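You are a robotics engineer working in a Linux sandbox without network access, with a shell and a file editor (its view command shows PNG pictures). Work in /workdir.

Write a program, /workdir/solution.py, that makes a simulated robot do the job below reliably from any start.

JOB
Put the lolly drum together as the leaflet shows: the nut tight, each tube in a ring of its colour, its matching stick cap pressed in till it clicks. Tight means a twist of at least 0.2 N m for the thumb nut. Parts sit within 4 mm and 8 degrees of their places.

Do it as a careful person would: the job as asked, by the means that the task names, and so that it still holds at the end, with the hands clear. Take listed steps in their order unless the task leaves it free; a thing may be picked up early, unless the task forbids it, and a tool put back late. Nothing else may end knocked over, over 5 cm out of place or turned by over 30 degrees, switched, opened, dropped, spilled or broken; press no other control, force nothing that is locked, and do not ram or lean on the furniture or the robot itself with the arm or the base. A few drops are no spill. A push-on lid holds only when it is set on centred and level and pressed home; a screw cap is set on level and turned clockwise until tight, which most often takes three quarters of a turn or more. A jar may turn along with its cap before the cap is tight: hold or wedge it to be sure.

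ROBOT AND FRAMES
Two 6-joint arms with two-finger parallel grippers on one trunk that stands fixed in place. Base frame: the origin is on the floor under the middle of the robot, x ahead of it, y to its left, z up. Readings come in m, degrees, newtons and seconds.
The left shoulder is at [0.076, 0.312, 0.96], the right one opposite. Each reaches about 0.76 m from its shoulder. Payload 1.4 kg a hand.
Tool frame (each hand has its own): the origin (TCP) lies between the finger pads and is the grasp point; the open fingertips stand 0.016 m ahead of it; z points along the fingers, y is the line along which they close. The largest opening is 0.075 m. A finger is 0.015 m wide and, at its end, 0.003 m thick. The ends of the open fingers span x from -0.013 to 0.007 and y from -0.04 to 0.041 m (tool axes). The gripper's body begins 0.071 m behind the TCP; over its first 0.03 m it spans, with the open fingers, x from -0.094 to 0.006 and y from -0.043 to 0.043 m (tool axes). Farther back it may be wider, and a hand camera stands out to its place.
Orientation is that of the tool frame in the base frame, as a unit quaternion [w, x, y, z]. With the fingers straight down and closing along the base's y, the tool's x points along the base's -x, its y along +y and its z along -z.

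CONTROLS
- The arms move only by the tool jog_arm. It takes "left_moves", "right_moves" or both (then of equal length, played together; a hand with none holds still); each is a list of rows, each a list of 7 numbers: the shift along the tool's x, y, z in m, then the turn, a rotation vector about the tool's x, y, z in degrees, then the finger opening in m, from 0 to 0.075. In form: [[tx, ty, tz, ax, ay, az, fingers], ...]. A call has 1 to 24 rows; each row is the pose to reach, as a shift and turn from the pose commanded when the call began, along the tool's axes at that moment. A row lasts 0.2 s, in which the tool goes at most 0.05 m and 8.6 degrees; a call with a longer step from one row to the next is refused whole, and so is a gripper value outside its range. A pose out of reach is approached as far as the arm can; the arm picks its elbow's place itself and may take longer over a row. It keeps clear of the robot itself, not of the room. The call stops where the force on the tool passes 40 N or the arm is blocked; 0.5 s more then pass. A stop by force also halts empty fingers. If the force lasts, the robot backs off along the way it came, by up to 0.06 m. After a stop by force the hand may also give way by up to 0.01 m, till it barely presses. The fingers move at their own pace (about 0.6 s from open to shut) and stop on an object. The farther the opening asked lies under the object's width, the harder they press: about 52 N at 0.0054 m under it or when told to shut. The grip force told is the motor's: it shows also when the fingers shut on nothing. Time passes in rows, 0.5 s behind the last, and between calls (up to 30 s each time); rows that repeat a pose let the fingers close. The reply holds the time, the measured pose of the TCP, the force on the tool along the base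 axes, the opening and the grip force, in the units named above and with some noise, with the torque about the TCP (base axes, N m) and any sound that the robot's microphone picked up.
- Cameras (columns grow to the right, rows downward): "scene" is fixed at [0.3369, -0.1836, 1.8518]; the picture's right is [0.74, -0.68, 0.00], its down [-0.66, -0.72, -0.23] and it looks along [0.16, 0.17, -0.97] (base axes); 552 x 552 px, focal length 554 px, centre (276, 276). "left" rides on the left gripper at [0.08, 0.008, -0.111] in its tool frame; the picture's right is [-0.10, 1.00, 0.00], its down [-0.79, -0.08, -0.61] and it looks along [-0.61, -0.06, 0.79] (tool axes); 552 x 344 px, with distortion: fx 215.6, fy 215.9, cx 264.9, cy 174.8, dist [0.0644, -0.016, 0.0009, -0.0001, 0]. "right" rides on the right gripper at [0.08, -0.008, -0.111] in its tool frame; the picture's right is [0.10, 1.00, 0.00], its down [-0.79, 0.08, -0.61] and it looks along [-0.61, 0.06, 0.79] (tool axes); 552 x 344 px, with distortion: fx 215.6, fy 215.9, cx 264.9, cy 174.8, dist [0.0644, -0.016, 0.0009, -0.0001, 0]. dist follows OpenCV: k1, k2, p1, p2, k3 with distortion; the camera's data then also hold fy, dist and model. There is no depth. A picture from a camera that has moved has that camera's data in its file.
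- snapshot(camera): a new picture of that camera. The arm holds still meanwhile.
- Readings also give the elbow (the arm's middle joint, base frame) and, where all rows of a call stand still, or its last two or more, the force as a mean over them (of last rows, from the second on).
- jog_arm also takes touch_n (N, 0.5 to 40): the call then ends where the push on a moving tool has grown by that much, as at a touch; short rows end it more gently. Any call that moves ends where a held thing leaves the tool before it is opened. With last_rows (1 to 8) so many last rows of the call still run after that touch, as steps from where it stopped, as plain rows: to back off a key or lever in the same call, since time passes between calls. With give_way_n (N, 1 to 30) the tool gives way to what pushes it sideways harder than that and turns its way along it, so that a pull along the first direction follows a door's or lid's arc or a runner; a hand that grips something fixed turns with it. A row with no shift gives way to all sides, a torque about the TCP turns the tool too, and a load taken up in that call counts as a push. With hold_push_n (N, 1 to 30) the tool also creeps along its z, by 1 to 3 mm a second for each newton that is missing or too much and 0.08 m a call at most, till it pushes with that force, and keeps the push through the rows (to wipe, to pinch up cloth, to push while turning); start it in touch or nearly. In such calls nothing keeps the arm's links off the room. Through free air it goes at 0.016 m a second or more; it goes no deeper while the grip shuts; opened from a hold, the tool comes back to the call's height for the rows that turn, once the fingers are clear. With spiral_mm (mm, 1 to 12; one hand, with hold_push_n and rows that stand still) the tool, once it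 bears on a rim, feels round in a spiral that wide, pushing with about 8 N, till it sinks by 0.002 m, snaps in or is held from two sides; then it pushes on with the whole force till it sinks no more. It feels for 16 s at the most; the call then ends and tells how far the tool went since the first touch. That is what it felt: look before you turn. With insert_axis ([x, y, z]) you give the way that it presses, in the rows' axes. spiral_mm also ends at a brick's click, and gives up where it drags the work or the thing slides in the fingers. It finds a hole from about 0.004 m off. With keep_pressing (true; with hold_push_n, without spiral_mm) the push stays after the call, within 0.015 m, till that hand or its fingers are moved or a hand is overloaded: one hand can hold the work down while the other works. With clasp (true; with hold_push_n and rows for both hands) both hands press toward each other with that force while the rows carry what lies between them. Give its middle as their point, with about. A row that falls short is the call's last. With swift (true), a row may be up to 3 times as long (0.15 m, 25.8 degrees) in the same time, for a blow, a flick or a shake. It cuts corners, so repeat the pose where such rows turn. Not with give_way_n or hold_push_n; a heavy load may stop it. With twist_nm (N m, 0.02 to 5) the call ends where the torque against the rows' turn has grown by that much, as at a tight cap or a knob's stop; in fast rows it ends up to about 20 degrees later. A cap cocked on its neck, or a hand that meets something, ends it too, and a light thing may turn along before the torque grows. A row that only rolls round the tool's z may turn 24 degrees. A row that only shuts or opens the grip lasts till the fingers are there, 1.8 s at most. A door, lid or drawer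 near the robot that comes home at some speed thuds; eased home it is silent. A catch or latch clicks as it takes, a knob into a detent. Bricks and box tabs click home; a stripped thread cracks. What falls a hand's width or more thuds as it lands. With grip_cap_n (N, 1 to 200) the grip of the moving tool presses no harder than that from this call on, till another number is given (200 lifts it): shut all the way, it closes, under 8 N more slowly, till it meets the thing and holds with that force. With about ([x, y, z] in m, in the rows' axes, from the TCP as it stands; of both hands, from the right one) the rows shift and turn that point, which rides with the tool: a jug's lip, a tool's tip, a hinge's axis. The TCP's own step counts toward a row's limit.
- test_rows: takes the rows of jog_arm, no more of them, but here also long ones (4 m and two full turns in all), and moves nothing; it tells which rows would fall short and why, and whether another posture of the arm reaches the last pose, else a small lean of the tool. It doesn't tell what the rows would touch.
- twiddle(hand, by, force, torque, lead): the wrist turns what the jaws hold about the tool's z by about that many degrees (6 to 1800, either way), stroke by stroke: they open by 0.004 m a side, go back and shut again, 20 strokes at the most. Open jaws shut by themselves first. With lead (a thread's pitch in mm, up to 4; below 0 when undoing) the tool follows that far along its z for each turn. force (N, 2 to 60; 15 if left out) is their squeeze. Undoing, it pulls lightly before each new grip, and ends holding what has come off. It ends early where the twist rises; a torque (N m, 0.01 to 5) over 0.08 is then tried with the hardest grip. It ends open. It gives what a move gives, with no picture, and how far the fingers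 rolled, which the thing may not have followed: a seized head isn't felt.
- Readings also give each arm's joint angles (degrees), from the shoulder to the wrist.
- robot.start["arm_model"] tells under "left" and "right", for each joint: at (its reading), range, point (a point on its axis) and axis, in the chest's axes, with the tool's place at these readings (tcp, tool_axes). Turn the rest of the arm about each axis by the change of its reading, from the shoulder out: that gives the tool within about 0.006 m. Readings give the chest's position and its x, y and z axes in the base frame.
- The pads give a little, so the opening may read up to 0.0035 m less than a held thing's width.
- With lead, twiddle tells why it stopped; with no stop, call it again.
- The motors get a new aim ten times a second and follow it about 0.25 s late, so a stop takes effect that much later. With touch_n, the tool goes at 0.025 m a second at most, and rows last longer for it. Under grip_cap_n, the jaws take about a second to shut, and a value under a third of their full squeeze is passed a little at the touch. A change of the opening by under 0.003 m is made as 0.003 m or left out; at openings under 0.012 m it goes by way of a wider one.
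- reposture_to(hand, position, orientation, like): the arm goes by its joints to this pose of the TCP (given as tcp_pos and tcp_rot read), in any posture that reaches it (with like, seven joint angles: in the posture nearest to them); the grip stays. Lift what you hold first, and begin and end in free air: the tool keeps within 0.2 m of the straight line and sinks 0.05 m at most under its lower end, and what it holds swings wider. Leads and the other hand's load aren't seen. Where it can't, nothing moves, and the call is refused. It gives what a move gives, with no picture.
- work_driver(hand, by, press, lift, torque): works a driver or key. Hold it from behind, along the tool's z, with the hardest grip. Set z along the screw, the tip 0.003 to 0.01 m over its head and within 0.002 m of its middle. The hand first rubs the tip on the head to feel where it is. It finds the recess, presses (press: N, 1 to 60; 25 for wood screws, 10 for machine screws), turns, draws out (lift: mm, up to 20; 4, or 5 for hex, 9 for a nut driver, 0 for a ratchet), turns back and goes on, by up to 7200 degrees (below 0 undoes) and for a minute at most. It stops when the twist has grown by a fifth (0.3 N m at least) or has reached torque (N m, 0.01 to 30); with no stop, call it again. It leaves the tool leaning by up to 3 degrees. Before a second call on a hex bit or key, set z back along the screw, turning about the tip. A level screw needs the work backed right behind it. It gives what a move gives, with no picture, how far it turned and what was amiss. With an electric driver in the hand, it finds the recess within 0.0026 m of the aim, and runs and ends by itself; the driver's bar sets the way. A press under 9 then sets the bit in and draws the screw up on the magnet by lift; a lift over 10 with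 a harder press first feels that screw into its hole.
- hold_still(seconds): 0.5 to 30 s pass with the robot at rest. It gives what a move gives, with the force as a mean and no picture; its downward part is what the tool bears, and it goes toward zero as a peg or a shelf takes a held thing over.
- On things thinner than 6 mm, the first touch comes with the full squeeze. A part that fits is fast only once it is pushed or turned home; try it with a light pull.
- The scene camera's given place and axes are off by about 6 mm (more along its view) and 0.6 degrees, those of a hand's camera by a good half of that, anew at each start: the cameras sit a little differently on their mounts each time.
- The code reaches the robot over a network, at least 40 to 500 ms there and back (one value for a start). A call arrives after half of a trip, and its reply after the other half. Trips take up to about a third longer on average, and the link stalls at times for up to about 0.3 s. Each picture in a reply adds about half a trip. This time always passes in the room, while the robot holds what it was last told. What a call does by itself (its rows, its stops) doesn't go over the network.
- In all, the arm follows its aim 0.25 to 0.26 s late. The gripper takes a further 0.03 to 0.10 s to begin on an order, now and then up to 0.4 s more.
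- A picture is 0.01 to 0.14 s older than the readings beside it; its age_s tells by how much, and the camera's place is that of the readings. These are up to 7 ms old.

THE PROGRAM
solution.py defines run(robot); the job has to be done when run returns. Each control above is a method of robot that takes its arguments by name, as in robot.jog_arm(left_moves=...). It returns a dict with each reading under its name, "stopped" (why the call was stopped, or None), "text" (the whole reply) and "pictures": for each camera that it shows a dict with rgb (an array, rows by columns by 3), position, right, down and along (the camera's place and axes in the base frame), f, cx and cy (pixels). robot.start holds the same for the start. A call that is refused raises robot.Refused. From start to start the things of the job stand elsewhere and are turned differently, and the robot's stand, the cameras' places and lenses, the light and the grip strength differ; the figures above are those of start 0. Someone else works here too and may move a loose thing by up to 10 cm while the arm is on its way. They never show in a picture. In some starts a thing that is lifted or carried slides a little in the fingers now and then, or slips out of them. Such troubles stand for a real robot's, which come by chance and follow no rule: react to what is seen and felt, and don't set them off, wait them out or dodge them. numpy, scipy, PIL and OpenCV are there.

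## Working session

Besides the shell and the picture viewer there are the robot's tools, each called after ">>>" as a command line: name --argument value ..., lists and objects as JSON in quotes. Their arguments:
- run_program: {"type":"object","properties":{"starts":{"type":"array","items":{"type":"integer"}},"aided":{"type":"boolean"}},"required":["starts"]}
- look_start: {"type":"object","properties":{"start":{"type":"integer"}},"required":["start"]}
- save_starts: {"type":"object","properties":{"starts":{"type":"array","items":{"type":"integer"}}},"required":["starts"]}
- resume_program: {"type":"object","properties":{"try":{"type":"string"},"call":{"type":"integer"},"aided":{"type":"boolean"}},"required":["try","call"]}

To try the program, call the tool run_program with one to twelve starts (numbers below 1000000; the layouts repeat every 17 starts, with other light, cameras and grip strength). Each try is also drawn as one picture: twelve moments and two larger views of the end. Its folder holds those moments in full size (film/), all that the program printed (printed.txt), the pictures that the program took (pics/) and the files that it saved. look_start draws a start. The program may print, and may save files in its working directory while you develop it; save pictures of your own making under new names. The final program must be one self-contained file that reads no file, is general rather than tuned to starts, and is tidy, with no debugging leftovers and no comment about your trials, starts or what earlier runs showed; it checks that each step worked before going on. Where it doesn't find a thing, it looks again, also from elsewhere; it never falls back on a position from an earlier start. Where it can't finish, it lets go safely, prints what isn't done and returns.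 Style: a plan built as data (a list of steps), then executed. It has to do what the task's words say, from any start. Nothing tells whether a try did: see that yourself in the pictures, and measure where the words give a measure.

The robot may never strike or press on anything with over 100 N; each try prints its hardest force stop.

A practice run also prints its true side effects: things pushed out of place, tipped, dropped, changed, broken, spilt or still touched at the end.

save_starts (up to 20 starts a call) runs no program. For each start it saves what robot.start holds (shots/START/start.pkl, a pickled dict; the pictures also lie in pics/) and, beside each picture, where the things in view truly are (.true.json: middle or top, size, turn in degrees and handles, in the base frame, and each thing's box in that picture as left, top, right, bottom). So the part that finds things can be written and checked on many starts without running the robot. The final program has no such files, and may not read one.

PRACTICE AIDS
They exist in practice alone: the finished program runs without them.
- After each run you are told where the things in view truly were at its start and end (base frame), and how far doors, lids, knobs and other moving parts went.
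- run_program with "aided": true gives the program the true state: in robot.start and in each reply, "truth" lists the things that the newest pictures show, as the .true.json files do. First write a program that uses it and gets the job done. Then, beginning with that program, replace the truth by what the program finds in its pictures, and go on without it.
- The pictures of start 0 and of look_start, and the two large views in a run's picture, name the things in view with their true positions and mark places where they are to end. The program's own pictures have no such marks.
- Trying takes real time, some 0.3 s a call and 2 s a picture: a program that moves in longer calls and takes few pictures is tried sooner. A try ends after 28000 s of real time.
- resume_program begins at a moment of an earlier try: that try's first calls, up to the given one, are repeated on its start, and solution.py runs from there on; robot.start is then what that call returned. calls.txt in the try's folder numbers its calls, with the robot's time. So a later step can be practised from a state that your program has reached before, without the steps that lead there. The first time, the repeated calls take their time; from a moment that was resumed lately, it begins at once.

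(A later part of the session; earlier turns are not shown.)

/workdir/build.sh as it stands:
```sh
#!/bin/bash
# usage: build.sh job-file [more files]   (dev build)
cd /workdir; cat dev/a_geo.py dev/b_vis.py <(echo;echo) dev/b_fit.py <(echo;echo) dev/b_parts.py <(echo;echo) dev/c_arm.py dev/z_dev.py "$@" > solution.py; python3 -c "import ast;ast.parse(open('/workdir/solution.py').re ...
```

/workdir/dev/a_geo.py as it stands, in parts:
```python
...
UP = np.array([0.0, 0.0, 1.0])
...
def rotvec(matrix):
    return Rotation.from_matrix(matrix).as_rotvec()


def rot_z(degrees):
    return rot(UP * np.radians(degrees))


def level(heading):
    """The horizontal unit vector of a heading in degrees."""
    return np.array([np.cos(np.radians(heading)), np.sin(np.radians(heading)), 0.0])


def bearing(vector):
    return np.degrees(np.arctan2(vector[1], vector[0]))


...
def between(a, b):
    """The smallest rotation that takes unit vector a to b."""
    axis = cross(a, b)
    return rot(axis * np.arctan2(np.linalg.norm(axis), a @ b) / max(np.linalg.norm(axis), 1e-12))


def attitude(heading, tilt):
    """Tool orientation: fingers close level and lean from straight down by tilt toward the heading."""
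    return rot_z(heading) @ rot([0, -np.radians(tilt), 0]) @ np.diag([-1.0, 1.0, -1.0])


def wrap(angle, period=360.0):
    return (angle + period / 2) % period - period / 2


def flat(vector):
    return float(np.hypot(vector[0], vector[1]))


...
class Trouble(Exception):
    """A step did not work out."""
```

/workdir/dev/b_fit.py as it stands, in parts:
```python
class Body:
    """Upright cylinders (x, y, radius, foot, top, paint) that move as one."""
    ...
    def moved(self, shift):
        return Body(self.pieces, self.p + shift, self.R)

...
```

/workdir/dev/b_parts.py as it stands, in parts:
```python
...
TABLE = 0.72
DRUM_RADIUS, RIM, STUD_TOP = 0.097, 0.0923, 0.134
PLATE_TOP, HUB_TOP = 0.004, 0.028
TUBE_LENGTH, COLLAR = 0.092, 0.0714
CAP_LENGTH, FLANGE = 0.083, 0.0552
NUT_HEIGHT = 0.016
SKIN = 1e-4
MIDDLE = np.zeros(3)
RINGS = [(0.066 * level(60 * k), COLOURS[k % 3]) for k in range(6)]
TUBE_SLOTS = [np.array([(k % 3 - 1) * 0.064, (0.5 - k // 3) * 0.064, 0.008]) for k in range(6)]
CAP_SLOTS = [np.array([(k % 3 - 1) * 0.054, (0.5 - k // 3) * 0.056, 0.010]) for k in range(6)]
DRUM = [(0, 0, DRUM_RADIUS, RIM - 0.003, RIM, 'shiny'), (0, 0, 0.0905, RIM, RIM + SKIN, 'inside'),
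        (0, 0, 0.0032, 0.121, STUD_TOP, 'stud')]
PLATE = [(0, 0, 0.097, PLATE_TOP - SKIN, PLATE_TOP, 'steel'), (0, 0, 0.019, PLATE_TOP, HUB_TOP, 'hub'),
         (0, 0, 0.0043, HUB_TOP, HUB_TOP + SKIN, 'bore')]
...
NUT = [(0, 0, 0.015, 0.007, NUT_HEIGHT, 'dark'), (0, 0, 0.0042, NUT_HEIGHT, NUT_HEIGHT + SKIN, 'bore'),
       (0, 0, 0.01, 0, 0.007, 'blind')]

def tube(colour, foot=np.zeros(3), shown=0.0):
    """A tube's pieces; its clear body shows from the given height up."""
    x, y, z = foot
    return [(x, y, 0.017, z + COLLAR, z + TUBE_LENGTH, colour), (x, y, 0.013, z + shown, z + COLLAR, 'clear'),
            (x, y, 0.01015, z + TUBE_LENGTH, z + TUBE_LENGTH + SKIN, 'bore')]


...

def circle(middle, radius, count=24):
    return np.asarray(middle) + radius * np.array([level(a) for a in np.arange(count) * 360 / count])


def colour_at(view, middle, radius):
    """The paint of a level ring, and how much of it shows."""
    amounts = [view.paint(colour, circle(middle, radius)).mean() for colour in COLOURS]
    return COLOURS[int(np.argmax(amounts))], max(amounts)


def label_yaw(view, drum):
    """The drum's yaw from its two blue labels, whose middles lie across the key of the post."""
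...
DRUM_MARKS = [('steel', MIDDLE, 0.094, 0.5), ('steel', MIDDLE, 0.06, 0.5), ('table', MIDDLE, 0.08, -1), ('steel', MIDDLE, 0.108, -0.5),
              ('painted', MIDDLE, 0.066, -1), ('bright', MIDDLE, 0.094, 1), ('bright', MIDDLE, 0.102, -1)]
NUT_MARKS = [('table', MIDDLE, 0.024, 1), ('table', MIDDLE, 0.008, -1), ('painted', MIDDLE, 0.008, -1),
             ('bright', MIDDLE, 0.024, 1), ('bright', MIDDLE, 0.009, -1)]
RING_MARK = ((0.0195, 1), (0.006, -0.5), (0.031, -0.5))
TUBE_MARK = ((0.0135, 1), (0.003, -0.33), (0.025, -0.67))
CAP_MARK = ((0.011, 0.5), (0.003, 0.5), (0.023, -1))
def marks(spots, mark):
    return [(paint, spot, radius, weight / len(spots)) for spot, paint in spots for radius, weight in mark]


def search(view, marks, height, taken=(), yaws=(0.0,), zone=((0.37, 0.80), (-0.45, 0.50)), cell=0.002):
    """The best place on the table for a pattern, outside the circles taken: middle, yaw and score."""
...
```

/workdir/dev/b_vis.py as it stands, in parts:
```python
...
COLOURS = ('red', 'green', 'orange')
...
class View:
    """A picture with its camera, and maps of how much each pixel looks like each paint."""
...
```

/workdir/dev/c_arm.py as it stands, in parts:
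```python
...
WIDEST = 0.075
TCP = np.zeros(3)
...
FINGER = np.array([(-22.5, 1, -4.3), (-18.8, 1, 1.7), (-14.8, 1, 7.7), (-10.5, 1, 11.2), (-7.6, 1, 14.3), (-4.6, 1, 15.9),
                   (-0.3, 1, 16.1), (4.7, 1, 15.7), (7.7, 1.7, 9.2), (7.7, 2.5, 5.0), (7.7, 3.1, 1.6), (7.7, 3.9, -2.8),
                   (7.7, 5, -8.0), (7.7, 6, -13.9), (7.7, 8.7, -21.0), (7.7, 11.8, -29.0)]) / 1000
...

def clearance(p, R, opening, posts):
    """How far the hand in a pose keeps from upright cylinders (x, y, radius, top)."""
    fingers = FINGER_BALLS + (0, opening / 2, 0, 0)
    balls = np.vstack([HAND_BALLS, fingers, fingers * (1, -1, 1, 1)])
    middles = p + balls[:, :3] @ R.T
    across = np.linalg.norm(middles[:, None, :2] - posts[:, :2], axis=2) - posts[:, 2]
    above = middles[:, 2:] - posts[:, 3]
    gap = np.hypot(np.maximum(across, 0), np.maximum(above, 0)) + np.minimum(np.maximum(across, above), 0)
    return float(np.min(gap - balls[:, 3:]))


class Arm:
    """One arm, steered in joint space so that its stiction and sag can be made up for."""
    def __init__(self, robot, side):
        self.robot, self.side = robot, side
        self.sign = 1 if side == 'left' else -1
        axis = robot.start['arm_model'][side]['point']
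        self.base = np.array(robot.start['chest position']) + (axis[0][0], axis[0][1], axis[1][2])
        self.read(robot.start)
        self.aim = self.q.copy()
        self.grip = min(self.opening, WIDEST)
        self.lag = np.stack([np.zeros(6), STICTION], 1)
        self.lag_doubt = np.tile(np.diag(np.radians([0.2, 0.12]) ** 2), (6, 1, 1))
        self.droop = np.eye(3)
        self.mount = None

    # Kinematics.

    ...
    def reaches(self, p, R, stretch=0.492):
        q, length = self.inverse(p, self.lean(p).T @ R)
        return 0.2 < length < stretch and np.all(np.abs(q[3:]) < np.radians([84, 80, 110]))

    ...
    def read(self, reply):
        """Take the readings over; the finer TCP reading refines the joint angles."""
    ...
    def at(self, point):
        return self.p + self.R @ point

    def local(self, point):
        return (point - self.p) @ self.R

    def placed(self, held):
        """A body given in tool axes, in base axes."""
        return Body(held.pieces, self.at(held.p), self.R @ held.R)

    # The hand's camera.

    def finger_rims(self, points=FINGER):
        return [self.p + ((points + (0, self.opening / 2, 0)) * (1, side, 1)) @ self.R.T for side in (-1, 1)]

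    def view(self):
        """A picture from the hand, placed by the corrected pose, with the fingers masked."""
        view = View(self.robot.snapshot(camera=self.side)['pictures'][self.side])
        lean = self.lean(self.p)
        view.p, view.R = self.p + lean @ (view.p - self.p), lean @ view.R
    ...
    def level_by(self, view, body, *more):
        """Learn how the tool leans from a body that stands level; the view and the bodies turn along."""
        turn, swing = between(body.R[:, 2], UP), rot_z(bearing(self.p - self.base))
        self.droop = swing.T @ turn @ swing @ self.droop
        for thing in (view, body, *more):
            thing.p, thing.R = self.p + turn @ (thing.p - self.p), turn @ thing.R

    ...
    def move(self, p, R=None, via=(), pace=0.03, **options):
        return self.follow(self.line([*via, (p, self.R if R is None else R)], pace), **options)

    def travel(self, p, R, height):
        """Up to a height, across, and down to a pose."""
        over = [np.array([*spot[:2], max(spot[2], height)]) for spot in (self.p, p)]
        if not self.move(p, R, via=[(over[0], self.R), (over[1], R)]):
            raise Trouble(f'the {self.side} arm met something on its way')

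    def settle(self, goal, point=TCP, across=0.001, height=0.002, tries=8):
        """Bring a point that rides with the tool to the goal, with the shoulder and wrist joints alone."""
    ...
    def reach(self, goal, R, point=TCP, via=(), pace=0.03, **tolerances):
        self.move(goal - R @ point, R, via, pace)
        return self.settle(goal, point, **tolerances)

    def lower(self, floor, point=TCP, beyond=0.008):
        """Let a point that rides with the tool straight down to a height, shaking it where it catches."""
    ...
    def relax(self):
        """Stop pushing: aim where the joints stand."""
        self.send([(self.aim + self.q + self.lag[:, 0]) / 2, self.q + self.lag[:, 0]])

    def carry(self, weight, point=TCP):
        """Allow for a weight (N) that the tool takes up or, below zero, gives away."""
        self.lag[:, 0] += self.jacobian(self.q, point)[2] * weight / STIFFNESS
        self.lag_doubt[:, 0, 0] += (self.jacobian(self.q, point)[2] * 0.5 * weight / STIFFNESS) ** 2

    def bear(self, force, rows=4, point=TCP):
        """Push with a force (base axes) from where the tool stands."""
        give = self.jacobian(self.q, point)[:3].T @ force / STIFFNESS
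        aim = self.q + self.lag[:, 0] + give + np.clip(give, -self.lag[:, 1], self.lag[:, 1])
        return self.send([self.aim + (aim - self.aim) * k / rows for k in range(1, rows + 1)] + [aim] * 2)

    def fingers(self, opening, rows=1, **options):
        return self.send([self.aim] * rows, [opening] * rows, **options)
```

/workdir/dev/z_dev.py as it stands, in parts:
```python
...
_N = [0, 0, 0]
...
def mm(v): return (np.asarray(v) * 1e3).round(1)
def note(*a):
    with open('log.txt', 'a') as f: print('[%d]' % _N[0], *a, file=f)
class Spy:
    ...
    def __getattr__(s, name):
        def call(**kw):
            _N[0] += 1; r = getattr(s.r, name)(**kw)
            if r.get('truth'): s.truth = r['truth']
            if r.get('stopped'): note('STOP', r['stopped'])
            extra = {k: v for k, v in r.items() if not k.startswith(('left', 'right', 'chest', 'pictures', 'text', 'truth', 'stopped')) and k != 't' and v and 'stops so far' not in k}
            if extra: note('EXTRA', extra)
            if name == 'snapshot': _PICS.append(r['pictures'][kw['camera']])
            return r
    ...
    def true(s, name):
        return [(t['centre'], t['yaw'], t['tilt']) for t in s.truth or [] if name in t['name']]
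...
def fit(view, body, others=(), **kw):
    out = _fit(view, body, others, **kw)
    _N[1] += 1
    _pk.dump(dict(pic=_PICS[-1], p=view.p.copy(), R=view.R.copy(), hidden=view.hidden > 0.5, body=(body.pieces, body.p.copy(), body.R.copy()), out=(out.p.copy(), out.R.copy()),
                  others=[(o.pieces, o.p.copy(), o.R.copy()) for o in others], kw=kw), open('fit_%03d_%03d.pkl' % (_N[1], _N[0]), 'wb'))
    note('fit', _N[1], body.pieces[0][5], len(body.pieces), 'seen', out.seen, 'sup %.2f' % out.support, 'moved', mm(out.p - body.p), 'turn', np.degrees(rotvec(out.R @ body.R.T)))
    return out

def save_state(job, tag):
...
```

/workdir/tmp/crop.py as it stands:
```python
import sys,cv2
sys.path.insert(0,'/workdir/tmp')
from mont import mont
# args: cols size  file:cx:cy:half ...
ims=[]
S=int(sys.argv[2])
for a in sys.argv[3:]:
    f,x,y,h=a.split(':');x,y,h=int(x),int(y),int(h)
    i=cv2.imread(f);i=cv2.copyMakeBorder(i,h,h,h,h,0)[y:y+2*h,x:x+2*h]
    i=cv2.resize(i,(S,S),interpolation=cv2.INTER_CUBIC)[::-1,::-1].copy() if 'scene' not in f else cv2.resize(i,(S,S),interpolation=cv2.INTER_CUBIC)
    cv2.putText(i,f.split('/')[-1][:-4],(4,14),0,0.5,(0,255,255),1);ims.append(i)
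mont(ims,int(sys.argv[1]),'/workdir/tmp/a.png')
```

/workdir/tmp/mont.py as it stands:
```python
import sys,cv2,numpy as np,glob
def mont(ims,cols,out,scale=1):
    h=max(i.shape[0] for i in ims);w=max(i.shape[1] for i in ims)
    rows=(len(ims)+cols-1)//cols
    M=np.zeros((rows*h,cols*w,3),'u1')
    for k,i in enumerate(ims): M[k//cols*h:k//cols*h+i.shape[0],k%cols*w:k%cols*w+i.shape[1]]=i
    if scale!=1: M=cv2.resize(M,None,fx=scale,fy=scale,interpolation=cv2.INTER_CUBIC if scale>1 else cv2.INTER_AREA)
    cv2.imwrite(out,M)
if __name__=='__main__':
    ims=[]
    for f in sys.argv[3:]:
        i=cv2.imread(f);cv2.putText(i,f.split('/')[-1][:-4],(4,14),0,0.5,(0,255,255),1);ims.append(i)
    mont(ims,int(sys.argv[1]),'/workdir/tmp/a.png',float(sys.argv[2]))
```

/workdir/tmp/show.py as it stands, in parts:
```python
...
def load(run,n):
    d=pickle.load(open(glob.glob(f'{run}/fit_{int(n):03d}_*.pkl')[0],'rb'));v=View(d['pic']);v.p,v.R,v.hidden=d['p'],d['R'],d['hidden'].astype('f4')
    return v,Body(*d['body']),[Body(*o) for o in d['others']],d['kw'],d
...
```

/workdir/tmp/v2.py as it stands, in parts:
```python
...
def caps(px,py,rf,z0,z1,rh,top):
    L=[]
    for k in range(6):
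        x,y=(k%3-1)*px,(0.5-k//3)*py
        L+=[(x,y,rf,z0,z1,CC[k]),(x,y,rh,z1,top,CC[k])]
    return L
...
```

```bash
cd /workdir && cut -c1-250 runs/013_start7/log.txt | grep -v "EXTRA" | head -24; grep -h "stroke\|nut gap" runs/013_start7/log.txt | cut -c1-200; cat runs/013_start7/printed.txt | tail -3; grep -i "sound\|click\|thud\|crack" -r runs/*/log.txt | head
```

```text
[68] lowered -1.5 [ 3.4 -2.6  4.6]
[72] berth [470.  15. 720.] 24.2
[78] hub 0.0376 [ 0.2  0.1 -0.2]
[79] pulled [17.   3.5  1.5] [12.6 -0.5 -2.2] [-0.4 -3.   1.1]
[80] relaxed [19.6  7.5  1.1] [ 0.   1.9 -1.9] [ 0.2 -3.3  1.5]
[81] pulled [16.7  3.8  1.3] [12.2  0.3 -4. ] [-0.5 -2.9  1.2]
[82] relaxed [19.3  7.5  1.1] [-0.1  1.6 -3.4] [-0.  -3.3  1.8]
[83] pulled [16.7  3.8  1.3] [12.6 -0.4 -3.7] [-0.6 -2.9  1.2]
[84] relaxed [19.5  7.5  0.9] [ 0.9  0.3 -0.1] [-0.1 -3.4  1.7]
[87] sweep [ 127.   46.   42. -108.]
[89] fit 17 steel 15 seen 535 sup 0.93 moved [ 3.4 -1.2 -4.1] turn [-0.3 -0.8  5.6]
[89] plate [493.2  14.5 818. ] [([0.496, 0.024, 0.826], -76.0, 0)]
[89] STATE screw
[89] fit 18 dark 3 seen 64 sup 0.77 moved [0.1 0.  2.9] turn [-0.  0.  0.]
[89] nut gap [0.1 0.  6.9] -74.86198616210245 [([0.497, 0.024, 0.855], -19.0, 0)] [([0.497, 0.024, 0.787], -76.0, 0)]
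[93] stroke 0 [ 1.1  1.3 -2.2] 0.0277 [ 1.   5.8 -3.4] [1.3 1.5 1.6] [ 2.  -1.2  0.1] [22. 47.  1.]
[102] stroke 1 [-0.5  0.8 -1.4] 0.0277 [ 1.8  8.7 -3. ] [1.5 0.9 1.9] [-6.8  1.9  0. ] [12. 35.  5.]
[110] stroke 2 [0.1 0.8 0.8] 0.0289 [ 1.3  7.6 -1.9] [1.3 1.3 2. ] [-6.3  2.6  0.1] [ 7. 43. 13.]
[115] fit 19 steel 15 seen 811 sup 0.95 moved [-0.4  0.1  0.1] turn [-0. -0. -0.]
[115] fit 20 dark 3 seen 37 sup 0.43 moved [0.1 0.  0.3] turn [-0.  0. -0.]
[115] nut gap [0.1 0.  4.3] -74.87612767088353 [([0.497, 0.024, 0.854], -101.0, 0)] [([0.497, 0.024, 0.787], -76.0, 0)]
[119] stroke 3 [-0.  -0.2 -0.1] 0.0289 [ 1.7  7.7 -3. ] [1.4 1.6 2.7] [-5.7  0.8 -0.3] [32. 57.  8.]
[126] STOP stopped in row 17 (left hand): the torque grew by the amount asked; the commanded pose is now the measured one
[126] stroke 4 [ 0.2 -0.2  1.2] 0.027 [-1.8  5.5  4.9] [ 0.5  1.2 86. ] [ 1.1 -0.9 -0.4] [27. 23. -2.]
[89] nut gap [0.1 0.  6.9] -74.86198616210245 [([0.497, 0.024, 0.855], -19.0, 0)] [([0.497, 0.024, 0.787], -76.0, 0)]
[93] stroke 0 [ 1.1  1.3 -2.2] 0.0277 [ 1.   5.8 -3.4] [1.3 1.5 1.6] [ 2.  -1.2  0.1] [22. 47.  1.]
[102] stroke 1 [-0.5  0.8 -1.4] 0.0277 [ 1.8  8.7 -3. ] [1.5 0.9 1.9] [-6.8  1.9  0. ] [12. 35.  5.]
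[110] stroke 2 [0.1 0.8 0.8] 0.0289 [ 1.3  7.6 -1.9] [1.3 1.3 2. ] [-6.3  2.6  0.1] [ 7. 43. 13.]
[115] nut gap [0.1 0.  4.3] -74.87612767088353 [([0.497, 0.024, 0.854], -101.0, 0)] [([0.497, 0.024, 0.787], -76.0, 0)]
[119] stroke 3 [-0.  -0.2 -0.1] 0.0289 [ 1.7  7.7 -3. ] [1.4 1.6 2.7] [-5.7  0.8 -0.3] [32. 57.  8.]
[126] stroke 4 [ 0.2 -0.2  1.2] 0.027 [-1.8  5.5  4.9] [ 0.5  1.2 86. ] [ 1.1 -0.9 -0.4] [27. 23. -2.]
[134] stroke 5 [-0.3  0.1  0.6] 0.0289 [ 2.5  9.3 -1.3] [1.7 1.2 2.8] [-5.6  2.7 -0.5] [ 5. 50. 12.]
[139] nut gap [0.  0.1 3.5] -74.90110133707314 [([0.497, 0.024, 0.853], -101.0, 0)] [([0.497, 0.024, 0.787], -76.0, 0)]
[150] stroke 6 [-0.6  0.3  0.9] 0.0289 [ 2.   9.  -0.4] [1.5 1.6 2.9] [-5.   2.6 -0.1] [25. 54.  6.]
[159] stroke 7 [-0.4 -0.  -0.4] 0.027 [-2.5  6.   4.3] [ 0.8  0.5 83.1] [ 0.3  0.7 -1. ] [  5.  -1. -11.]
[167] stroke 8 [ 0.2  0.9 -0.1] 0.0289 [ 1.5  8.  -1.8] [1.  1.6 2.9] [-5.2  1.4 -0.3] [12. 68. 12.]
[172] nut gap [0.  0.1 2.3] -74.89735152654579 [([0.497, 0.024, 0.851], -103.0, 0)] [([0.497, 0.024, 0.787], -76.0, 0)]
[177] stroke 9 [-0.7  0.9  0.2] 0.0289 [ 1.5  8.7 -1.3] [1.3 1.3 3. ] [-4.   1.1  0.3] [20. 59. 11.]
[185] stroke 10 [0.  0.3 1. ] 0.027 [ 1.4  8.1 -1.5] [1.3 1.7 2.8] [-5.7  2.  -0.6] [23. 73.  7.]
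[193] stroke 11 [-0.   1.2 -0.2] 0.0285 [ 1.4  8.4 -1.6] [1.1 1.4 2.7] [-6.2  3.3 -0.6] [ 2. 54.  1.]
[198] nut gap [0.  0.1 0.7] -74.92199863345631 [([0.497, 0.024, 0.85], 177.0, 0)] [([0.497, 0.024, 0.787], -76.0, 0)]
[202] stroke 12 [-0.3  0.8  1.4] 0.0289 [ 1.5  9.  -0.7] [1.1 1.6 2.7] [-4.3  2.4  0.4] [15. 73. 12.]
[210] stroke 13 [-0.1  0.5  0.5] 0.0285 [ 1.4  8.4 -2.1] [1.2 1.4 2.8] [-4.8  1.9 -0.2] [21. 71.  9.]
[218] stroke 14 [-0.2  0.6 -0.4] 0.027 [ 1.5  8.  -1.8] [1.2 1.4 3.1] [-3.6  2.6 -0.1] [20. 73.  8.]
[223] nut gap [ 0.   0.  -0.8] -74.89195710197461 [([0.497, 0.024, 0.848], 97.0, 0)] [([0.497, 0.024, 0.787], -76.0, 0)]
[226] stroke 15 [-0.   0.7 -1.3] 0.0346 [-2.3  3.1  4.9] [-0.1  0.3 93.4] [ 0.6  0.6 -0.9] [19. 31. -6.]
[233] stroke 16 [0.9 0.3 0.1] 0.0281 [-2.1  5.5  4.1] [ 0.4  0.6 60.4] [0.5 1.  3.5] [ 12.  17. -22.]
[240] stroke 17 [ 0.6 -0.2  1.1] 0.0274 [-2.  -1.9  1. ] [  0.1   1.3 141.3] [-3.9  6.5  0.4] [ -8. -29. -30.]
```

```bash
cd /workdir && ls runs/014_start7/pics/*right.png | tr '\n' ' '; python3 tmp/crop.py 3 520 runs/014_start7/pics/306_right.png:510:60:70 runs/014_start7/pics/365_right.png:450:80:80 runs/014_start7/pics/306_right.png:150:90:80
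```

```text
runs/014_start7/pics/298_right.png runs/014_start7/pics/300_right.png runs/014_start7/pics/306_right.png runs/014_start7/pics/317_right.png runs/014_start7/pics/320_right.png runs/014_start7/pics/323_right.png runs/014_start7/pics/330_right.png runs/014_start7/pics/332_right.png runs/014_start7/pics/339_right.png runs/014_start7/pics/345_right.png runs/014_start7/pics/348_right.png runs/014_start7/pics/355_right.png runs/014_start7/pics/358_right.png runs/014_start7/pics/365_right.png runs/014_start7/pics/375_right.png runs/014_start7/pics/381_right.png runs/014_start7/pics/390_right.png runs/014_start7/pics/398_right.png runs/014_start7/pics/400_right.png runs/014_start7/pics/410_right.png runs/014_start7/pics/414_right.png runs/014_start7/pics/419_right.png runs/014_start7/pics/422_right.png runs/014_start7/pics/438_right.png runs/014_start7/pics/441_right.png runs/014_start7/pics/446_right.png runs/014_start7/pics/451_right.png runs/014_start7/pics/453_right.png runs/014_start7/pics/460_right.png runs/014_start7/pics/462_right.png runs/014_start7/pics/470_right.png runs/014_start7/pics/475_right.png runs/014_start7/pics/478_right.png 
```

View /workdir/tmp/a.png

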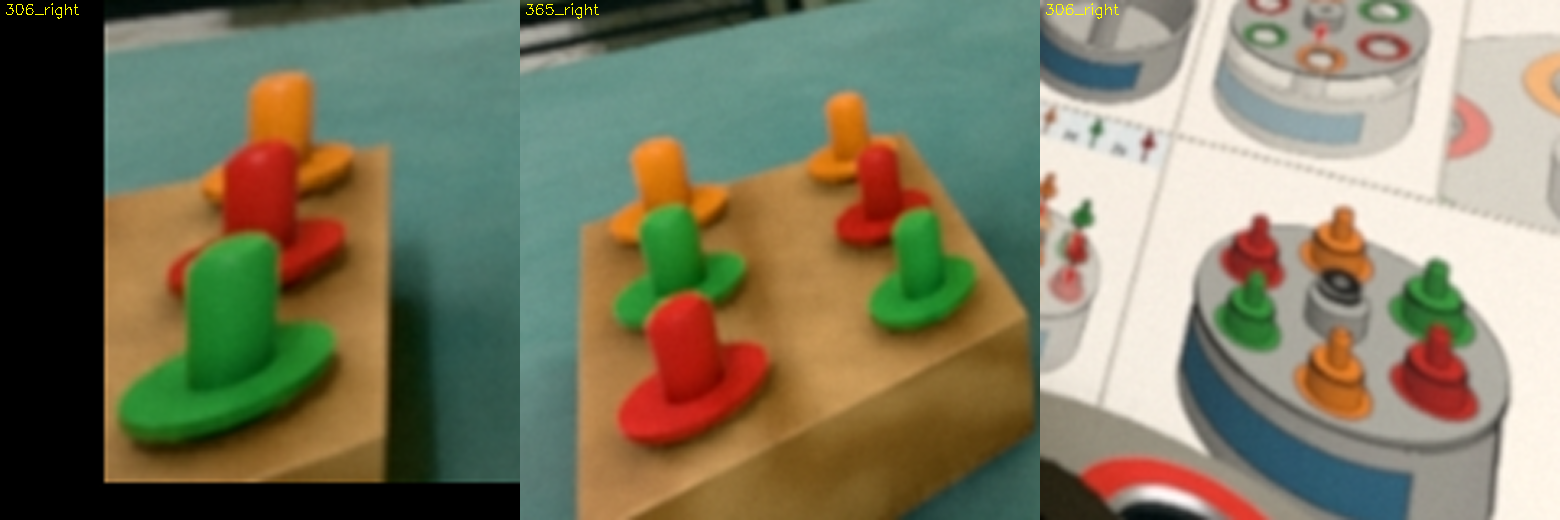

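```bash
cd /workdir && grep -h EXTRA runs/0*/log.txt | cut -d' ' -f2- | cut -c1-120 | sort | uniq -c | sort -rn | head
python3 - <<'EOF'
import re
s=open('/workdir/dev/b_parts.py').read()
old=s[s.index("def tube(colour"):s.index("def circle(")]
new='''def tube(colour, foot=MIDDLE, sunk=0.0):
    """A tube's pieces, without the length that is sunk in a hole."""
    x, y, z = foot
    pieces = [(x, y, 0.017, z + COLLAR, z + TUBE_LENGTH, colour), (x, y, 0.013, z + max(sunk, 0.004), z + COLLAR, 'steel tube'),
              (x, y, 0.01015, z + TUBE_LENGTH, z + TUBE_LENGTH + SKIN, 'bore')]
    return pieces if sunk else pieces + [(x, y, 0.0095, z, z + 0.004, 'steel tube')]


def cap(colour, foot=MIDDLE, sunk=0.0):
    """A cap's pieces, without the length that is sunk in a hole."""
    x, y, z = foot
    pieces = [(x, y, 0.0155, z + FLANGE, z + FLANGE + 0.0017, colour), (x, y, 0.0063, z + FLANGE + 0.0017, z + CAP_LENGTH, colour)]
    return pieces if sunk else pieces + [(x, y, 0.0105, z + FLANGE - 0.012, z + FLANGE, 'blind'), (x, y, 0.006, z, z + FLANGE, 'blind')]


'''
open('/workdir/dev/b_parts.py','w').write(s.replace(old,new))
s=open('/workdir/dev/c_arm.py').read()
s=s.replace('''def clearance(''','''def tip_depth(tilt):
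    """How far the fingertips reach below the TCP."""
    return float(np.max((FINGER[:, 0] - 0.0017) * np.sin(np.radians(tilt)) + FINGER[:, 2] * np.cos(np.radians(tilt))))


def clearance(''')
s=s.replace("        self.mount = None\n","        self.mount = None\n        self.load = None\n")
open('/workdir/dev/c_arm.py','w').write(s)
EOF
cp dev/d_job.py dev/old_job.py
cat > dev/d_job.py <<'EOF'
# ---------------------------------------------------------------- the job

CLEAR = 0.96
HALF_TURN = np.arange(-180, 0, 3.0)
WIDE = dict(slide=60, reaches=(10, 8, 6, 4, 2.5, 2))
UPRIGHT = dict(tilt=0.3, yaw=0.01)
TUBE_SEAT = PLATE_TOP - COLLAR
CAP_SEAT = TUBE_SEAT + TUBE_LENGTH - FLANGE

# The two kinds of part that stand in racks.
KINDS = {
    'tubes': dict(make=tube, slots=TUBE_SLOTS, sunk=0.033, length=TUBE_LENGTH, grip=TUBE_LENGTH - 0.004, width=0.032, opening=0.052,
                  mark=TUBE_MARK, mark_height=0.1, mark_radius=0.0135, half=(0.0975, 0.065), block=0.041, seat=TUBE_SEAT),
    'caps': dict(make=cap, slots=CAP_SLOTS, sunk=0.045, length=CAP_LENGTH, grip=CAP_LENGTH - 0.007, width=0.011, opening=0.036,
                 mark=CAP_MARK, mark_height=0.067, mark_radius=0.011, half=(0.08, 0.052), block=0.055, seat=CAP_SEAT)}


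class Job:
    """What is known of the things on the table, and the steps of the work."""

    def __init__(self, robot):
        self.robot = robot
        self.left, self.right = Arm(robot, 'left'), Arm(robot, 'right')
        self.things = {}
        self.stock = {}
        self.filled = {'tubes': set(), 'caps': set()}
        self.done = set()

    # Finding things.

    def park(self, arm):
        spot = np.array([0.24, 0.52 * arm.sign, 0.99])
        if flat(arm.p - spot) > 0.03:
            arm.travel(spot, attitude(30 * arm.sign, 0), 0.99)

    def survey(self):
        """With the arms out of the way, find all things in the scene camera's picture."""
        self.park(self.left)
        self.park(self.right)
        view = View(self.robot.snapshot(camera='scene')['pictures']['scene'])
        taken = []

        def find(name, pieces, pattern, height, least, radius, yaws=(0.0,)):
            p, yaw, score = search(view, pattern, height, [(spot, r + radius) for spot, r in taken], yaws)
            note('survey', name, mm(p), yaw, round(score, 2))  #DEV
            if score < least:
                raise Trouble(f'the {name} cannot be found')
            taken.append((p, radius))
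            self.things[name] = Body(pieces, p, rot_z(yaw))
        if 'plate' in self.done:
            find('plate', PLATE, marks(RINGS, RING_MARK), RIM + PLATE_TOP, 0.3, 0.09, self.things['plate'].yaw + 90 + HALF_TURN)
            self.things['plate'].p += RIM * UP
        else:
            find('drum', DRUM, DRUM_MARKS, RIM, 0.6, 0.09)
            find('plate', PLATE, marks(RINGS, RING_MARK), PLATE_TOP, 0.4, 0.09, HALF_TURN)
        for name, kind in KINDS.items():
            slots, mark, height = kind['slots'], kind['mark'], kind['mark_height']
            if name not in self.stock:
                find(name, [], marks([(slot, 'painted') for slot in slots], mark), height, 0.2, 0.055, HALF_TURN)
                rack = self.things[name]
                colours = [colour_at(view, rack.at((*slot[:2], height)), kind['mark_radius'])[0] for slot in slots]
                note(name, colours)  #DEV
                if sorted(colours) != sorted(2 * COLOURS):
                    raise Trouble(f'the colours of the {name} cannot be told')
                self.stock[name] = dict(enumerate(colours))
            elif self.stock[name]:
                spots = [(slots[k], colour) for k, colour in self.stock[name].items()]
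                find(name, [], marks(spots, mark), height, 0.2, 0.055, self.things[name].yaw + np.arange(-45, 46, 3.0))
        if 'nut' not in self.done and self.left.load is None:
            find('nut', NUT, NUT_MARKS, NUT_HEIGHT, 0.6, 0.012)

    def rack(self, name, but=None):
        """The parts that stand in a rack, as one body."""
        kind, rack = KINDS[name], self.things[name]
        return Body([piece for k, colour in self.stock[name].items() if k != but
                     for piece in kind['make'](colour, kind['slots'][k], kind['sunk'])], rack.p, rack.R)

    def seated(self, name, ring):
        """A tube or cap as it sits in its ring."""
        spot, colour = RINGS[ring]
        kind = KINDS[name]
        return Body(kind['make'](colour, sunk=COLLAR - SKIN), self.things['plate'].at(spot + kind['seat'] * UP))

    def mounted(self, but=()):
        """The bodies that stand on the plate."""
        parts = [self.seated(name, ring) for name in KINDS for ring in self.filled[name] if (name, ring) not in but]
        return parts + [Body(NUT, self.things['plate'].at(HUB_TOP * UP))] * ('nut' in self.done)

    def posts(self, but=()):
        """Upright cylinders (x, y, radius, top) round the things on the table."""
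        drum = self.things['plate' if 'plate' in self.done else 'drum'].p
        found = [(*drum[:2], DRUM_RADIUS, TABLE + RIM + PLATE_TOP), (*drum[:2], 0.019, TABLE + 0.137)]
        for name, kind in KINDS.items():
            for k, slot in enumerate(kind['slots']):
                spot = self.things[name].at(slot)
                found.append((*spot[:2], 0.04, TABLE + kind['block']))
                if k in self.stock[name] and (name, k) not in but:
                    found.append((*spot[:2], 0.017, TABLE + slot[2] + kind['length']))
            for ring in self.filled[name]:
                spot = self.things['plate'].at(RINGS[ring][0])
                found.append((*spot[:2], 0.017, TABLE + RIM + kind['seat'] + kind['length']))
        return np.array(found)

    def choose(self, arm, spot, opening, tilts, but=(), also=lambda heading, tilt: True):
        """The heading and tilt with which a hand best works at a spot: steep, roomy and within reach."""
        ahead, posts, options = bearing(spot - arm.base), self.posts(but), []
        posts = posts[np.hypot(*(posts[:, :2] - spot[:2]).T) > 0.01]
        for tilt in tilts:
            for heading in ahead + np.arange(-90, 91, 7.5):
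                R = attitude(heading, tilt)
                if arm.reaches(spot, R) and arm.reaches(spot + 0.04 * UP, R) and also(heading, tilt):
                    lack = max(0.015 - clearance(spot, R, opening, posts), 0.0)
                    options.append((tilt + 0.1 * abs(heading - ahead) + 1500 * lack, heading, tilt, lack))
        if not options:
            raise Trouble(f'the {arm.side} arm cannot reach')
        note('choose', arm.side, mm(spot), np.round(min(options), 3), 'ahead', round(ahead))  #DEV
        return min(options)[1:3]

    @staticmethod
    def find(view, body, others=(), least=0.5, **options):
        """Where a thing stands as a picture shows it."""
        found = fit(view, body, others, **options)
        if found.support < least or found.seen < 20 or found.tilt > 12:
            raise Trouble('a thing is not where it was expected')
        return found

    def sight_plate(self, arm, slide=20):
        """Find the plate on the drum, and in the same picture what the hand holds."""
        view, held = arm.view(), []
        if arm.load is not None:
            held = [self.find(view, arm.placed(arm.load), least=0.4, slide=10, shift=(0.003,) * 3, tilt=1.0, yaw=0.01)]
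        plate = self.find(view, self.things['plate'], held + self.mounted(), slide=slide, reaches=(8, 6, 4, 2.5, 2))
        arm.level_by(view, plate, *held)
        self.things['plate'] = plate
        if held:
            note('in hand', mm(arm.local(held[0].p) - arm.load.p), round(held[0].tilt, 1))  #DEV
            arm.hold(held[0])
        return view

    # Handling.

    def grasp(self, arm, body, grip, R, width, others=(), **options):
        """From just above a thing, come down on it by sight and shut the fingers with the TCP at grip."""
        arm.move(body.p + grip + 0.022 * UP, R, pace=0.02)
        view = arm.view()
        body = self.find(view, body, others, **{'least': 0.35, 'slide': 12, **options})
        if 'tilt' not in options:
            arm.level_by(view, body)
        arm.reach(body.p + grip, R, pace=0.008, across=0.0015, height=0.0015)
        arm.fingers(0.0)
        note('shut', mm(arm.p - body.p - grip), arm.opening, arm.force)  #DEV
        if abs(arm.opening - width) > 0.004:
            raise Trouble('the fingers did not close on the part')
        arm.hold(body.moved(-arm.R[:, 1] * arm.local(body.p + grip)[1]))

    @staticmethod
    def lift(arm, height):
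        if not arm.move(arm.p + height * UP, pace=0.012):
            raise Trouble('the part did not come up with the hand')

    @staticmethod
    def let_go(arm, opening, rise=0.05):
        arm.relax()
        arm.fingers(opening)
        arm.load = None
        arm.move(arm.p + rise * UP, pace=0.02)

    # The plate.

    def watch_drum(self):
        """Set the right camera beside the drum and find the drum with its yaw."""
        arm, drum = self.right, self.things['drum']
        heading = bearing(drum.p - arm.base) + 30
        spot, arm.grip = drum.p + 0.21 * UP - 0.15 * level(heading), WIDEST
        if flat(arm.p - spot) > 0.04:
            arm.travel(spot, attitude(heading, 36), CLEAR)
        view = arm.view()
        drum = self.find(view, drum, least=0.35, yaw=0.01, **WIDE)
        arm.level_by(view, drum)
        drum.R = rot_z(label_yaw(view, drum))
        self.things['drum'] = drum
        return drum

    def fit_plate(self):
        arm, plate = self.left, self.things['plate']
        drum = self.watch_drum()
        grip, turn = (HUB_TOP - 0.004) * UP, wrap(drum.yaw - plate.yaw, 180)
        heading, tilt = self.choose(arm, plate.p + grip, 0.06, range(24, 56, 2),
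                                    also=lambda h, t: arm.reaches(drum.p + grip + (STUD_TOP + 0.02) * UP, attitude(h + turn, t)))
        R, arm.grip = attitude(heading, tilt), WIDEST
        arm.travel(plate.p + grip + 0.065 * UP - 0.02 * level(heading), R, CLEAR)
        view = arm.view()
        plate = self.find(view, plate, **WIDE)
        arm.level_by(view, plate)
        arm.grip = 0.06
        self.grasp(arm, plate, grip, R, 0.038)
        arm.carry(3.0)
        self.lift(arm, 0.03)
        drum, held = self.watch_drum(), arm.load
        R = rot_z(wrap(drum.yaw - arm.placed(held).yaw, 180)) @ between(arm.placed(held).R[:, 2], UP) @ arm.R
        arm.travel(drum.at((0, 0, STUD_TOP + 0.025)) - R @ held.p, R, TABLE + STUD_TOP + 0.055)
        seen, slide = arm.placed(held), 40
        for attempt in range(12):
            seen = self.find(self.right.view(), seen, least=0.4, slide=slide, reaches=(8, 6, 4, 2.5, 2))
            off = seen.p - drum.at((0, 0, RIM))
            twist = rot_z(seen.yaw + wrap(drum.yaw - seen.yaw, 180)) @ seen.R.T
            note('plate off', mm(off), np.degrees(rotvec(twist)), self.robot.true('plate'))  #DEV
            if off[2] < 0.004 and flat(off) < 0.005:
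                break
            before, slide = arm.placed(held), 12
            above = off[2] > STUD_TOP - RIM + 0.002
            if above and (flat(off) > 0.0012 or off[2] > 0.055 or np.linalg.norm(rotvec(twist)) > np.radians(1.5)) and attempt < 5:
                arm.reach(before.p - off + 0.049 * UP, twist @ arm.R, held.p, pace=0.01, across=0.0007, height=0.003)
            else:
                if not above:
                    arm.reach(before.p - off * (1, 1, 0) + 0.006 * UP, twist @ arm.R, held.p, pace=0.005, tries=2)
                arm.lower(before.p[2] - off[2], held.p)
            after = arm.placed(held)
            seen = Body(PLATE, seen.p + after.p - before.p, after.R @ before.R.T @ seen.R)
        else:
            raise Trouble('the plate does not go down over the post')
        self.things['plate'] = Body(PLATE, arm.placed(held).p, rot_z(seen.yaw))
        arm.carry(-3.0)
        self.let_go(arm, 0.06)
        self.done.add('plate')
        self.park(self.right)
        self.sight_plate(arm, 40)

    # The nut.

    def start_nut(self):
        arm, nut = self.left, self.things['nut']
        stud = self.things['plate'].at((STUD_TOP - RIM) * UP)
        ahead = bearing(stud - arm.base)
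        heading, tilt = self.choose(arm, nut.p + 0.018 * UP, 0.05, range(16, 56, 2),
                                    also=lambda h, t: arm.reaches(stud + 0.045 * UP, attitude(ahead, t)))
        R, grip, arm.grip = attitude(heading, tilt), (tip_depth(tilt) + 0.004) * UP - 0.004 * level(heading), 0.05
        arm.travel(nut.p + grip + 0.065 * UP - 0.02 * level(heading), R, CLEAR)
        nut = self.find(arm.view(), nut, least=0.35, **WIDE, **UPRIGHT)
        self.grasp(arm, nut, grip, R, 0.029, **UPRIGHT)
        self.lift(arm, 0.02)
        R = attitude(ahead, tilt)
        arm.travel(stud + 0.02 * UP - R @ arm.load.p, R, 0.9)
        for slide in (60, 10, 10, 10):
            self.sight_plate(arm, slide)
            stud = self.things['plate'].at((STUD_TOP - RIM) * UP)
            off = arm.at(arm.load.p) - stud
            note('nut off', mm(off), self.robot.true('nut'), self.robot.true('plate'))  #DEV
            if flat(off) < 0.001 and off[2] < 0.008:
                break
            arm.reach(stud + 0.005 * UP, R, arm.load.p, pace=0.008, across=0.0007)
        if not arm.lower(stud[2] - 0.007, arm.load.p):
            raise Trouble('the nut does not go on the stud')
        arm.relax()
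        arm.fingers(0.06)
        arm.load = None
        self.done.add('nut')

    def berth(self):
        """Where the drum is best worked on: near both arms, and reached without touching a rack."""
        start, best = self.things['plate'].p, (np.inf, None)
        for x in np.arange(0.47, max(start[0], 0.47) + 0.005, 0.005):
            for y in np.arange(-0.06, 0.16, 0.005):
                path = np.linspace(start, (x, y, start[2]), 12)[3:]
                gap = min(np.linalg.norm(np.maximum(np.abs((path - self.things[name].p) @ self.things[name].R)[:, :2] - kind['half'], 0), axis=1).min()
                          for name, kind in KINDS.items()) - DRUM_RADIUS
                cost = max(flat(path[-1] - arm.base) for arm in (self.left, self.right)) + 6 * max(0.02 - gap, 0.0)
                best = min(best, (cost, path[-1], gap), key=lambda option: option[0])
        note('berth', mm(best[1]), mm(best[2]))  #DEV
        return best[1]

    def pull_drum(self):
        arm, plate = self.left, self.things['plate']
        shift, R = self.berth() - plate.p, arm.R
        tilt = np.degrees(np.arccos(-R[2, 2]))
        arm.reach(plate.at((PLATE_TOP + tip_depth(tilt) + 0.006) * UP), R, pace=0.008, across=0.002)
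        arm.fingers(0.0)
        note('hub', arm.opening)  #DEV
        start, goal = arm.p.copy(), arm.p + shift
        for force in (7.0, 10.0, 13.0, 16.0, 19.0):
            way = (goal - arm.p) * (1, 1, 0)
            if way @ shift < 0.008 * flat(shift):
                break
            arm.move(goal, R, pace=0.012, free=False, pull=force * way / flat(way))
            note('pulled', mm(arm.p - goal), arm.force, np.degrees(rotvec(arm.R @ R.T)))  #DEV
        arm.relax()
        self.things['plate'] = plate.moved((arm.p - start) * (1, 1, 0))
        self.let_go(arm, 0.06, 0.06)

    def sweep(self, spot):
        """The tilt and the headings, clockwise, of a long stroke round a spot."""
        arm, options = self.left, []
        ahead = bearing(spot - arm.base)
        for tilt in range(8, 50, 2):
            ends = []
            for way in (1, -1):
                turn = 0
                while turn < 80 and all(arm.reaches(spot + rise * UP, attitude(ahead + way * (turn + 5), tilt)) for rise in (0, 0.015)):
                    turn += 5
                ends.append(ahead + way * turn)
            options.append((ends[0] - ends[1] - 1.5 * tilt, tilt, *ends))
        note('sweep', np.round(max(options)))  #DEV
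        return max(options)[1:]

    def nut_gap(self, slide=10):
        """How far the nut stands above the hub."""
        view = self.sight_plate(self.left, slide)
        hub = self.things['plate'].at(HUB_TOP * UP)
        nut = self.find(view, Body(NUT, hub + 0.003 * UP), least=0.25, shift=(0.0005, 0.0005, 0.004), **UPRIGHT)
        note('nut gap', mm(nut.p - hub), round(self.things['plate'].yaw, 1), self.robot.true('nut'), self.robot.true('lolly drum'))  #DEV
        return nut.p[2] - hub[2]

    def tighten_nut(self):
        arm = self.left
        tilt, first, last = self.sweep(self.things['plate'].at((HUB_TOP + 0.022) * UP))
        arm.grip = 0.05
        arm.move(self.things['plate'].at((HUB_TOP + 0.055) * UP), attitude(first, tilt))
        gap = self.nut_gap(40)
        headings = np.linspace(first, last, 10)
        for stroke in range(30):
            plate = self.things['plate']
            spot = plate.at((HUB_TOP + max(gap, 0.0) + 0.0045 + tip_depth(tilt)) * UP)
            knurl = attitude(0, tilt).T @ np.array([0.003, 0, -0.008])
            spot = spot - 0.008 * UP
            poses = [(spot - attitude(h, tilt) @ knurl, attitude(h, tilt)) for h in headings]
            arm.reach(spot, poses[0][1], knurl, pace=0.015, across=0.002, height=0.0015)
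            arm.fingers(0.0)
            o = arm.opening  #DEV
            for leg in ([poses[1:]] if gap > 0.002 else [poses[1:4], poses[4:7], poses[7:]]):
                arm.move(*leg[-1], via=leg[:-1], pace=0.05, free=False)
                note('stroke', stroke, o, mm(arm.at(knurl) - spot), np.degrees(rotvec(arm.R @ leg[-1][1].T)), arm.force, arm.torque * 100)  #DEV
                twist = -arm.torque[2]
                if twist > 0.35:
                    break
            arm.relax()
            arm.fingers(0.05)
            back = [pose for pose, h in zip(poses, headings) if wrap(h - bearing(-arm.R[:, 0])) > 5][::-1] or poses[:1]
            arm.move(*back[-1], via=back[:-1], pace=0.06)
            gap = self.nut_gap(15)
            if twist > 0.35 and gap < 0.002:
                break
        else:
            raise Trouble('the nut does not get tight')
        arm.move(arm.p + 0.04 * UP)
        self.done.add('tight')

    # Tubes and caps.

    def fetch(self, arm, name, colour, seat):
        """Take a part of this colour from its rack, held so that it can go to its seat; gives the attitude for that."""
        kind, rack = KINDS[name], self.rack(name)
        slot = min((k for k, paint in self.stock[name].items() if paint == colour),
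                   key=lambda k: flat(rack.at(kind['slots'][k]) - arm.base))
        top, goal = rack.at(kind['slots'][slot]) + kind['grip'] * UP, seat + kind['grip'] * UP
        ahead = bearing(top - arm.base)
        final = self.choose(arm, goal, kind['opening'], range(14, 56, 2), also=lambda h, t: (
            arm.reaches(goal + 0.085 * UP, attitude(h, t)) and arm.reaches(top + 0.07 * UP, attitude(ahead, t))))
        heading, tilt = self.choose(arm, top, kind['opening'], final[1:], [(name, slot)])
        R, grip, arm.grip = attitude(heading, tilt), kind['grip'] * UP - 0.002 * level(heading), kind['opening']
        arm.travel(top + 0.06 * UP - 0.01 * level(heading), R, CLEAR)
        view = arm.view()
        many = len(self.stock[name]) > 3
        rack = self.find(view, rack, least=0.35, **WIDE, **({} if many else dict(tilt=0.3, yaw=2.0)))
        if many:
            arm.level_by(view, rack)
        self.things[name] = rack
        rest = [self.rack(name, slot)] if len(self.stock[name]) > 1 else []
        part = Body(kind['make'](colour, sunk=kind['sunk']), rack.at(kind['slots'][slot]))
        self.grasp(arm, part, grip, R, kind['width'], rest, shift=(0.004, 0.004, 0.003), **UPRIGHT)
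        arm.load.pieces = kind['make'](colour)
        self.lift(arm, kind['sunk'] + 0.015)
        del self.stock[name][slot]
        return final

    def next_ring(self, arm, name):
        return max(set(range(6)) - self.filled[name], key=lambda k: flat(self.things['plate'].at(RINGS[k][0]) - arm.base))

    def set_tube(self):
        arm = self.right
        ring = self.next_ring(arm, 'tubes')
        spot, colour = RINGS[ring]
        self.park(self.left)
        heading, tilt = self.fetch(arm, 'tubes', colour, self.seated('tubes', ring).p)
        R = attitude(heading, tilt)
        arm.travel(self.things['plate'].at(spot + 0.055 * UP) - 0.035 * level(heading) - R @ arm.load.p, R, CLEAR)
        for slide in (60, 12, 12, 12):
            self.sight_plate(arm, slide)
            hole, held = self.things['plate'].at(spot + PLATE_TOP * UP), arm.placed(arm.load)
            note('foot off', mm(held.p - hole), self.robot.true(colour + ' lolly tube'))  #DEV
            if flat(held.p - hole) < 0.004 and held.p[2] - hole[2] < 0.012:
                break
            R = between(held.R[:, 2], UP) @ arm.R
            arm.reach(hole + 0.006 * UP, R, arm.load.p, via=[(hole + 0.045 * UP - R @ arm.load.p, R)] * (slide > 12),
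                      pace=0.02, across=0.002, height=0.003)
        arm.settle(hole + 0.006 * UP, arm.load.p, across=0.0015, height=0.004)
        if not arm.lower(hole[2] - 0.012, arm.load.p, beyond=0.002):
            raise Trouble('the tube does not go into its ring')
        arm.move(hole - (COLLAR - 0.001) * UP - arm.R @ arm.load.p, pace=0.015, free=False)
        note('down', mm(arm.at(arm.load.p) - hole), arm.force)  #DEV
        self.let_go(arm, KINDS['tubes']['opening'])
        self.filled['tubes'].add(ring)
        view = self.sight_plate(arm)
        found = self.find(view, self.seated('tubes', ring), self.mounted([('tubes', ring)]), least=0.35, shift=(0.003,) * 3, **UPRIGHT)
        note('tube sits', mm(found.p - self.seated('tubes', ring).p))  #DEV

    def press_cap(self):
        arm = self.left
        ring = self.next_ring(arm, 'caps')
        spot, colour = RINGS[ring]
        self.park(self.right)
        heading, tilt = self.fetch(arm, 'caps', colour, self.seated('caps', ring).p)
        R, flange = attitude(heading, tilt), FLANGE * UP
        arm.travel(self.things['plate'].at(spot + 0.065 * UP) - 0.035 * level(heading) - R @ arm.load.p, R, CLEAR)
        for slide, height in ((60, FLANGE + 0.006), (12, 0.018), (12, 0.018), (12, 0.018), (12, None)):
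            view = self.sight_plate(arm, slide)
            held = arm.placed(arm.load)
            mouth = self.find(view, self.seated('tubes', ring), [held] + self.mounted([('tubes', ring)]), least=0.3,
                              shift=(0.002, 0.002, 0.0003), **UPRIGHT).at(TUBE_LENGTH * UP)
            off, point = held.at(flange) - mouth, arm.local(held.at(flange))
            note('cap off', mm(off), mm(mouth - self.seated('tubes', ring).at(TUBE_LENGTH * UP)), self.robot.true(colour + ' stick'), self.robot.true(colour + ' lolly tube'))  #DEV
            if height is None or flat(off) < 0.001 and off[2] < 0.022:
                break
            R = between(held.R[:, 2], UP) @ arm.R
            arm.reach(mouth + height * UP, R, point, via=[(mouth + 0.095 * UP - R @ point, R)] * (slide > 12),
                      pace=0.015, across=0.002 if slide > 12 else 0.0007, height=0.002)
        arm.move(arm.p - (off[2] + 0.003) * UP, pace=0.004, free=False)
        note('cap down', mm(arm.at(point) - mouth), arm.force)  #DEV
        for force in (6, 12, 18, 24, 30, 36):
            arm.bear(-force * UP, point=point)
            note('pressed', force, mm(arm.at(point) - mouth), arm.force, arm.reply['text'][-160:].replace('\n', '|') if force == 6 else '')  #DEV
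            if 'click' in arm.reply['text']:
                break
        self.let_go(arm, KINDS['caps']['opening'], 0.035)
        self.filled['caps'].add(ring)
        view = self.sight_plate(arm)
        found = self.find(view, self.seated('caps', ring), self.mounted([('caps', ring)]), least=0.3, shift=(0.002, 0.002, 0.005), **UPRIGHT)
        note('cap sits', mm(found.p - self.seated('caps', ring).p), self.robot.true(colour + ' stick'))  #DEV
EOF
python3 - <<'EOF'
s=open('/workdir/dev/c_arm.py').read()
s=s.replace('''    # The hand's camera.
''','''    def hold(self, body):
        """Take note that a body rides with the tool."""
        self.load = Body(body.pieces, self.local(body.p), self.R.T @ body.R)

    # The hand's camera.
''')
open('/workdir/dev/c_arm.py','w').write(s)
s=open('/workdir/dev/z_dev.py').read()
s=s.replace("def note(*a):\n    with open('log.txt', 'a') as f: print('[%d]' % _N[0], *a, file=f)","def note(*a):\n    with open('log.txt', 'a') as f: print('[%d %ds]' % (_N[0], _N[2]), *a, file=f)")
s=s.replace("            if r.get('truth')","            _N[2] = r.get('t', _N[2])\n            if r.get('truth')")
open('/workdir/dev/z_dev.py','w').write(s)
EOF
cat > dev/e11.py <<'EOF'
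def run(robot):
    robot = Spy(robot); job = Job(robot)
    steps = [Job.survey, Job.fit_plate, Job.start_nut, Job.pull_drum, Job.tighten_nut] + [Job.set_tube] * 6 + [Job.press_cap] * 6
    for k, step in enumerate(steps):
        note('=====', k, step.__name__)
        try:
            step(job)
        except Trouble as e:
            note('TROUBLE', e); print(k, step.__name__, e); break
        save_state(job, str(k))
    job.park(job.left); job.park(job.right); robot.snapshot(camera='scene')
EOF
./build.sh dev/d_job.py dev/e11.py
```

```text
     54 EXTRA {"left joints allow a turn about the tool's z of": [80.0, -160.0]}
     19 EXTRA {"left joints allow a turn about the tool's z of": [110.0, -120.0]}
     14 EXTRA {'stops so far': '1, the hardest at 40 N'}
      2 EXTRA {"left joints allow a turn about the tool's z of": [110.0, -130.0]}
      1 EXTRA {"right joints allow a turn about the tool's z of": [160.0, -80.0]}
      1 EXTRA {"right joints allow a turn about the tool's z of": [150.0, -80.0]}
      1 EXTRA {"right joints allow a turn about the tool's z of": [140.0, -100.0]}
      1 EXTRA {"left joints allow a turn about the tool's z of": [80.0, 0.0]}
      1 EXTRA {"left joints allow a turn about the tool's z of": [80.0, -30.0]}
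      1 EXTRA {"left joints allow a turn about the tool's z of": [80.0, -20.0]}
```

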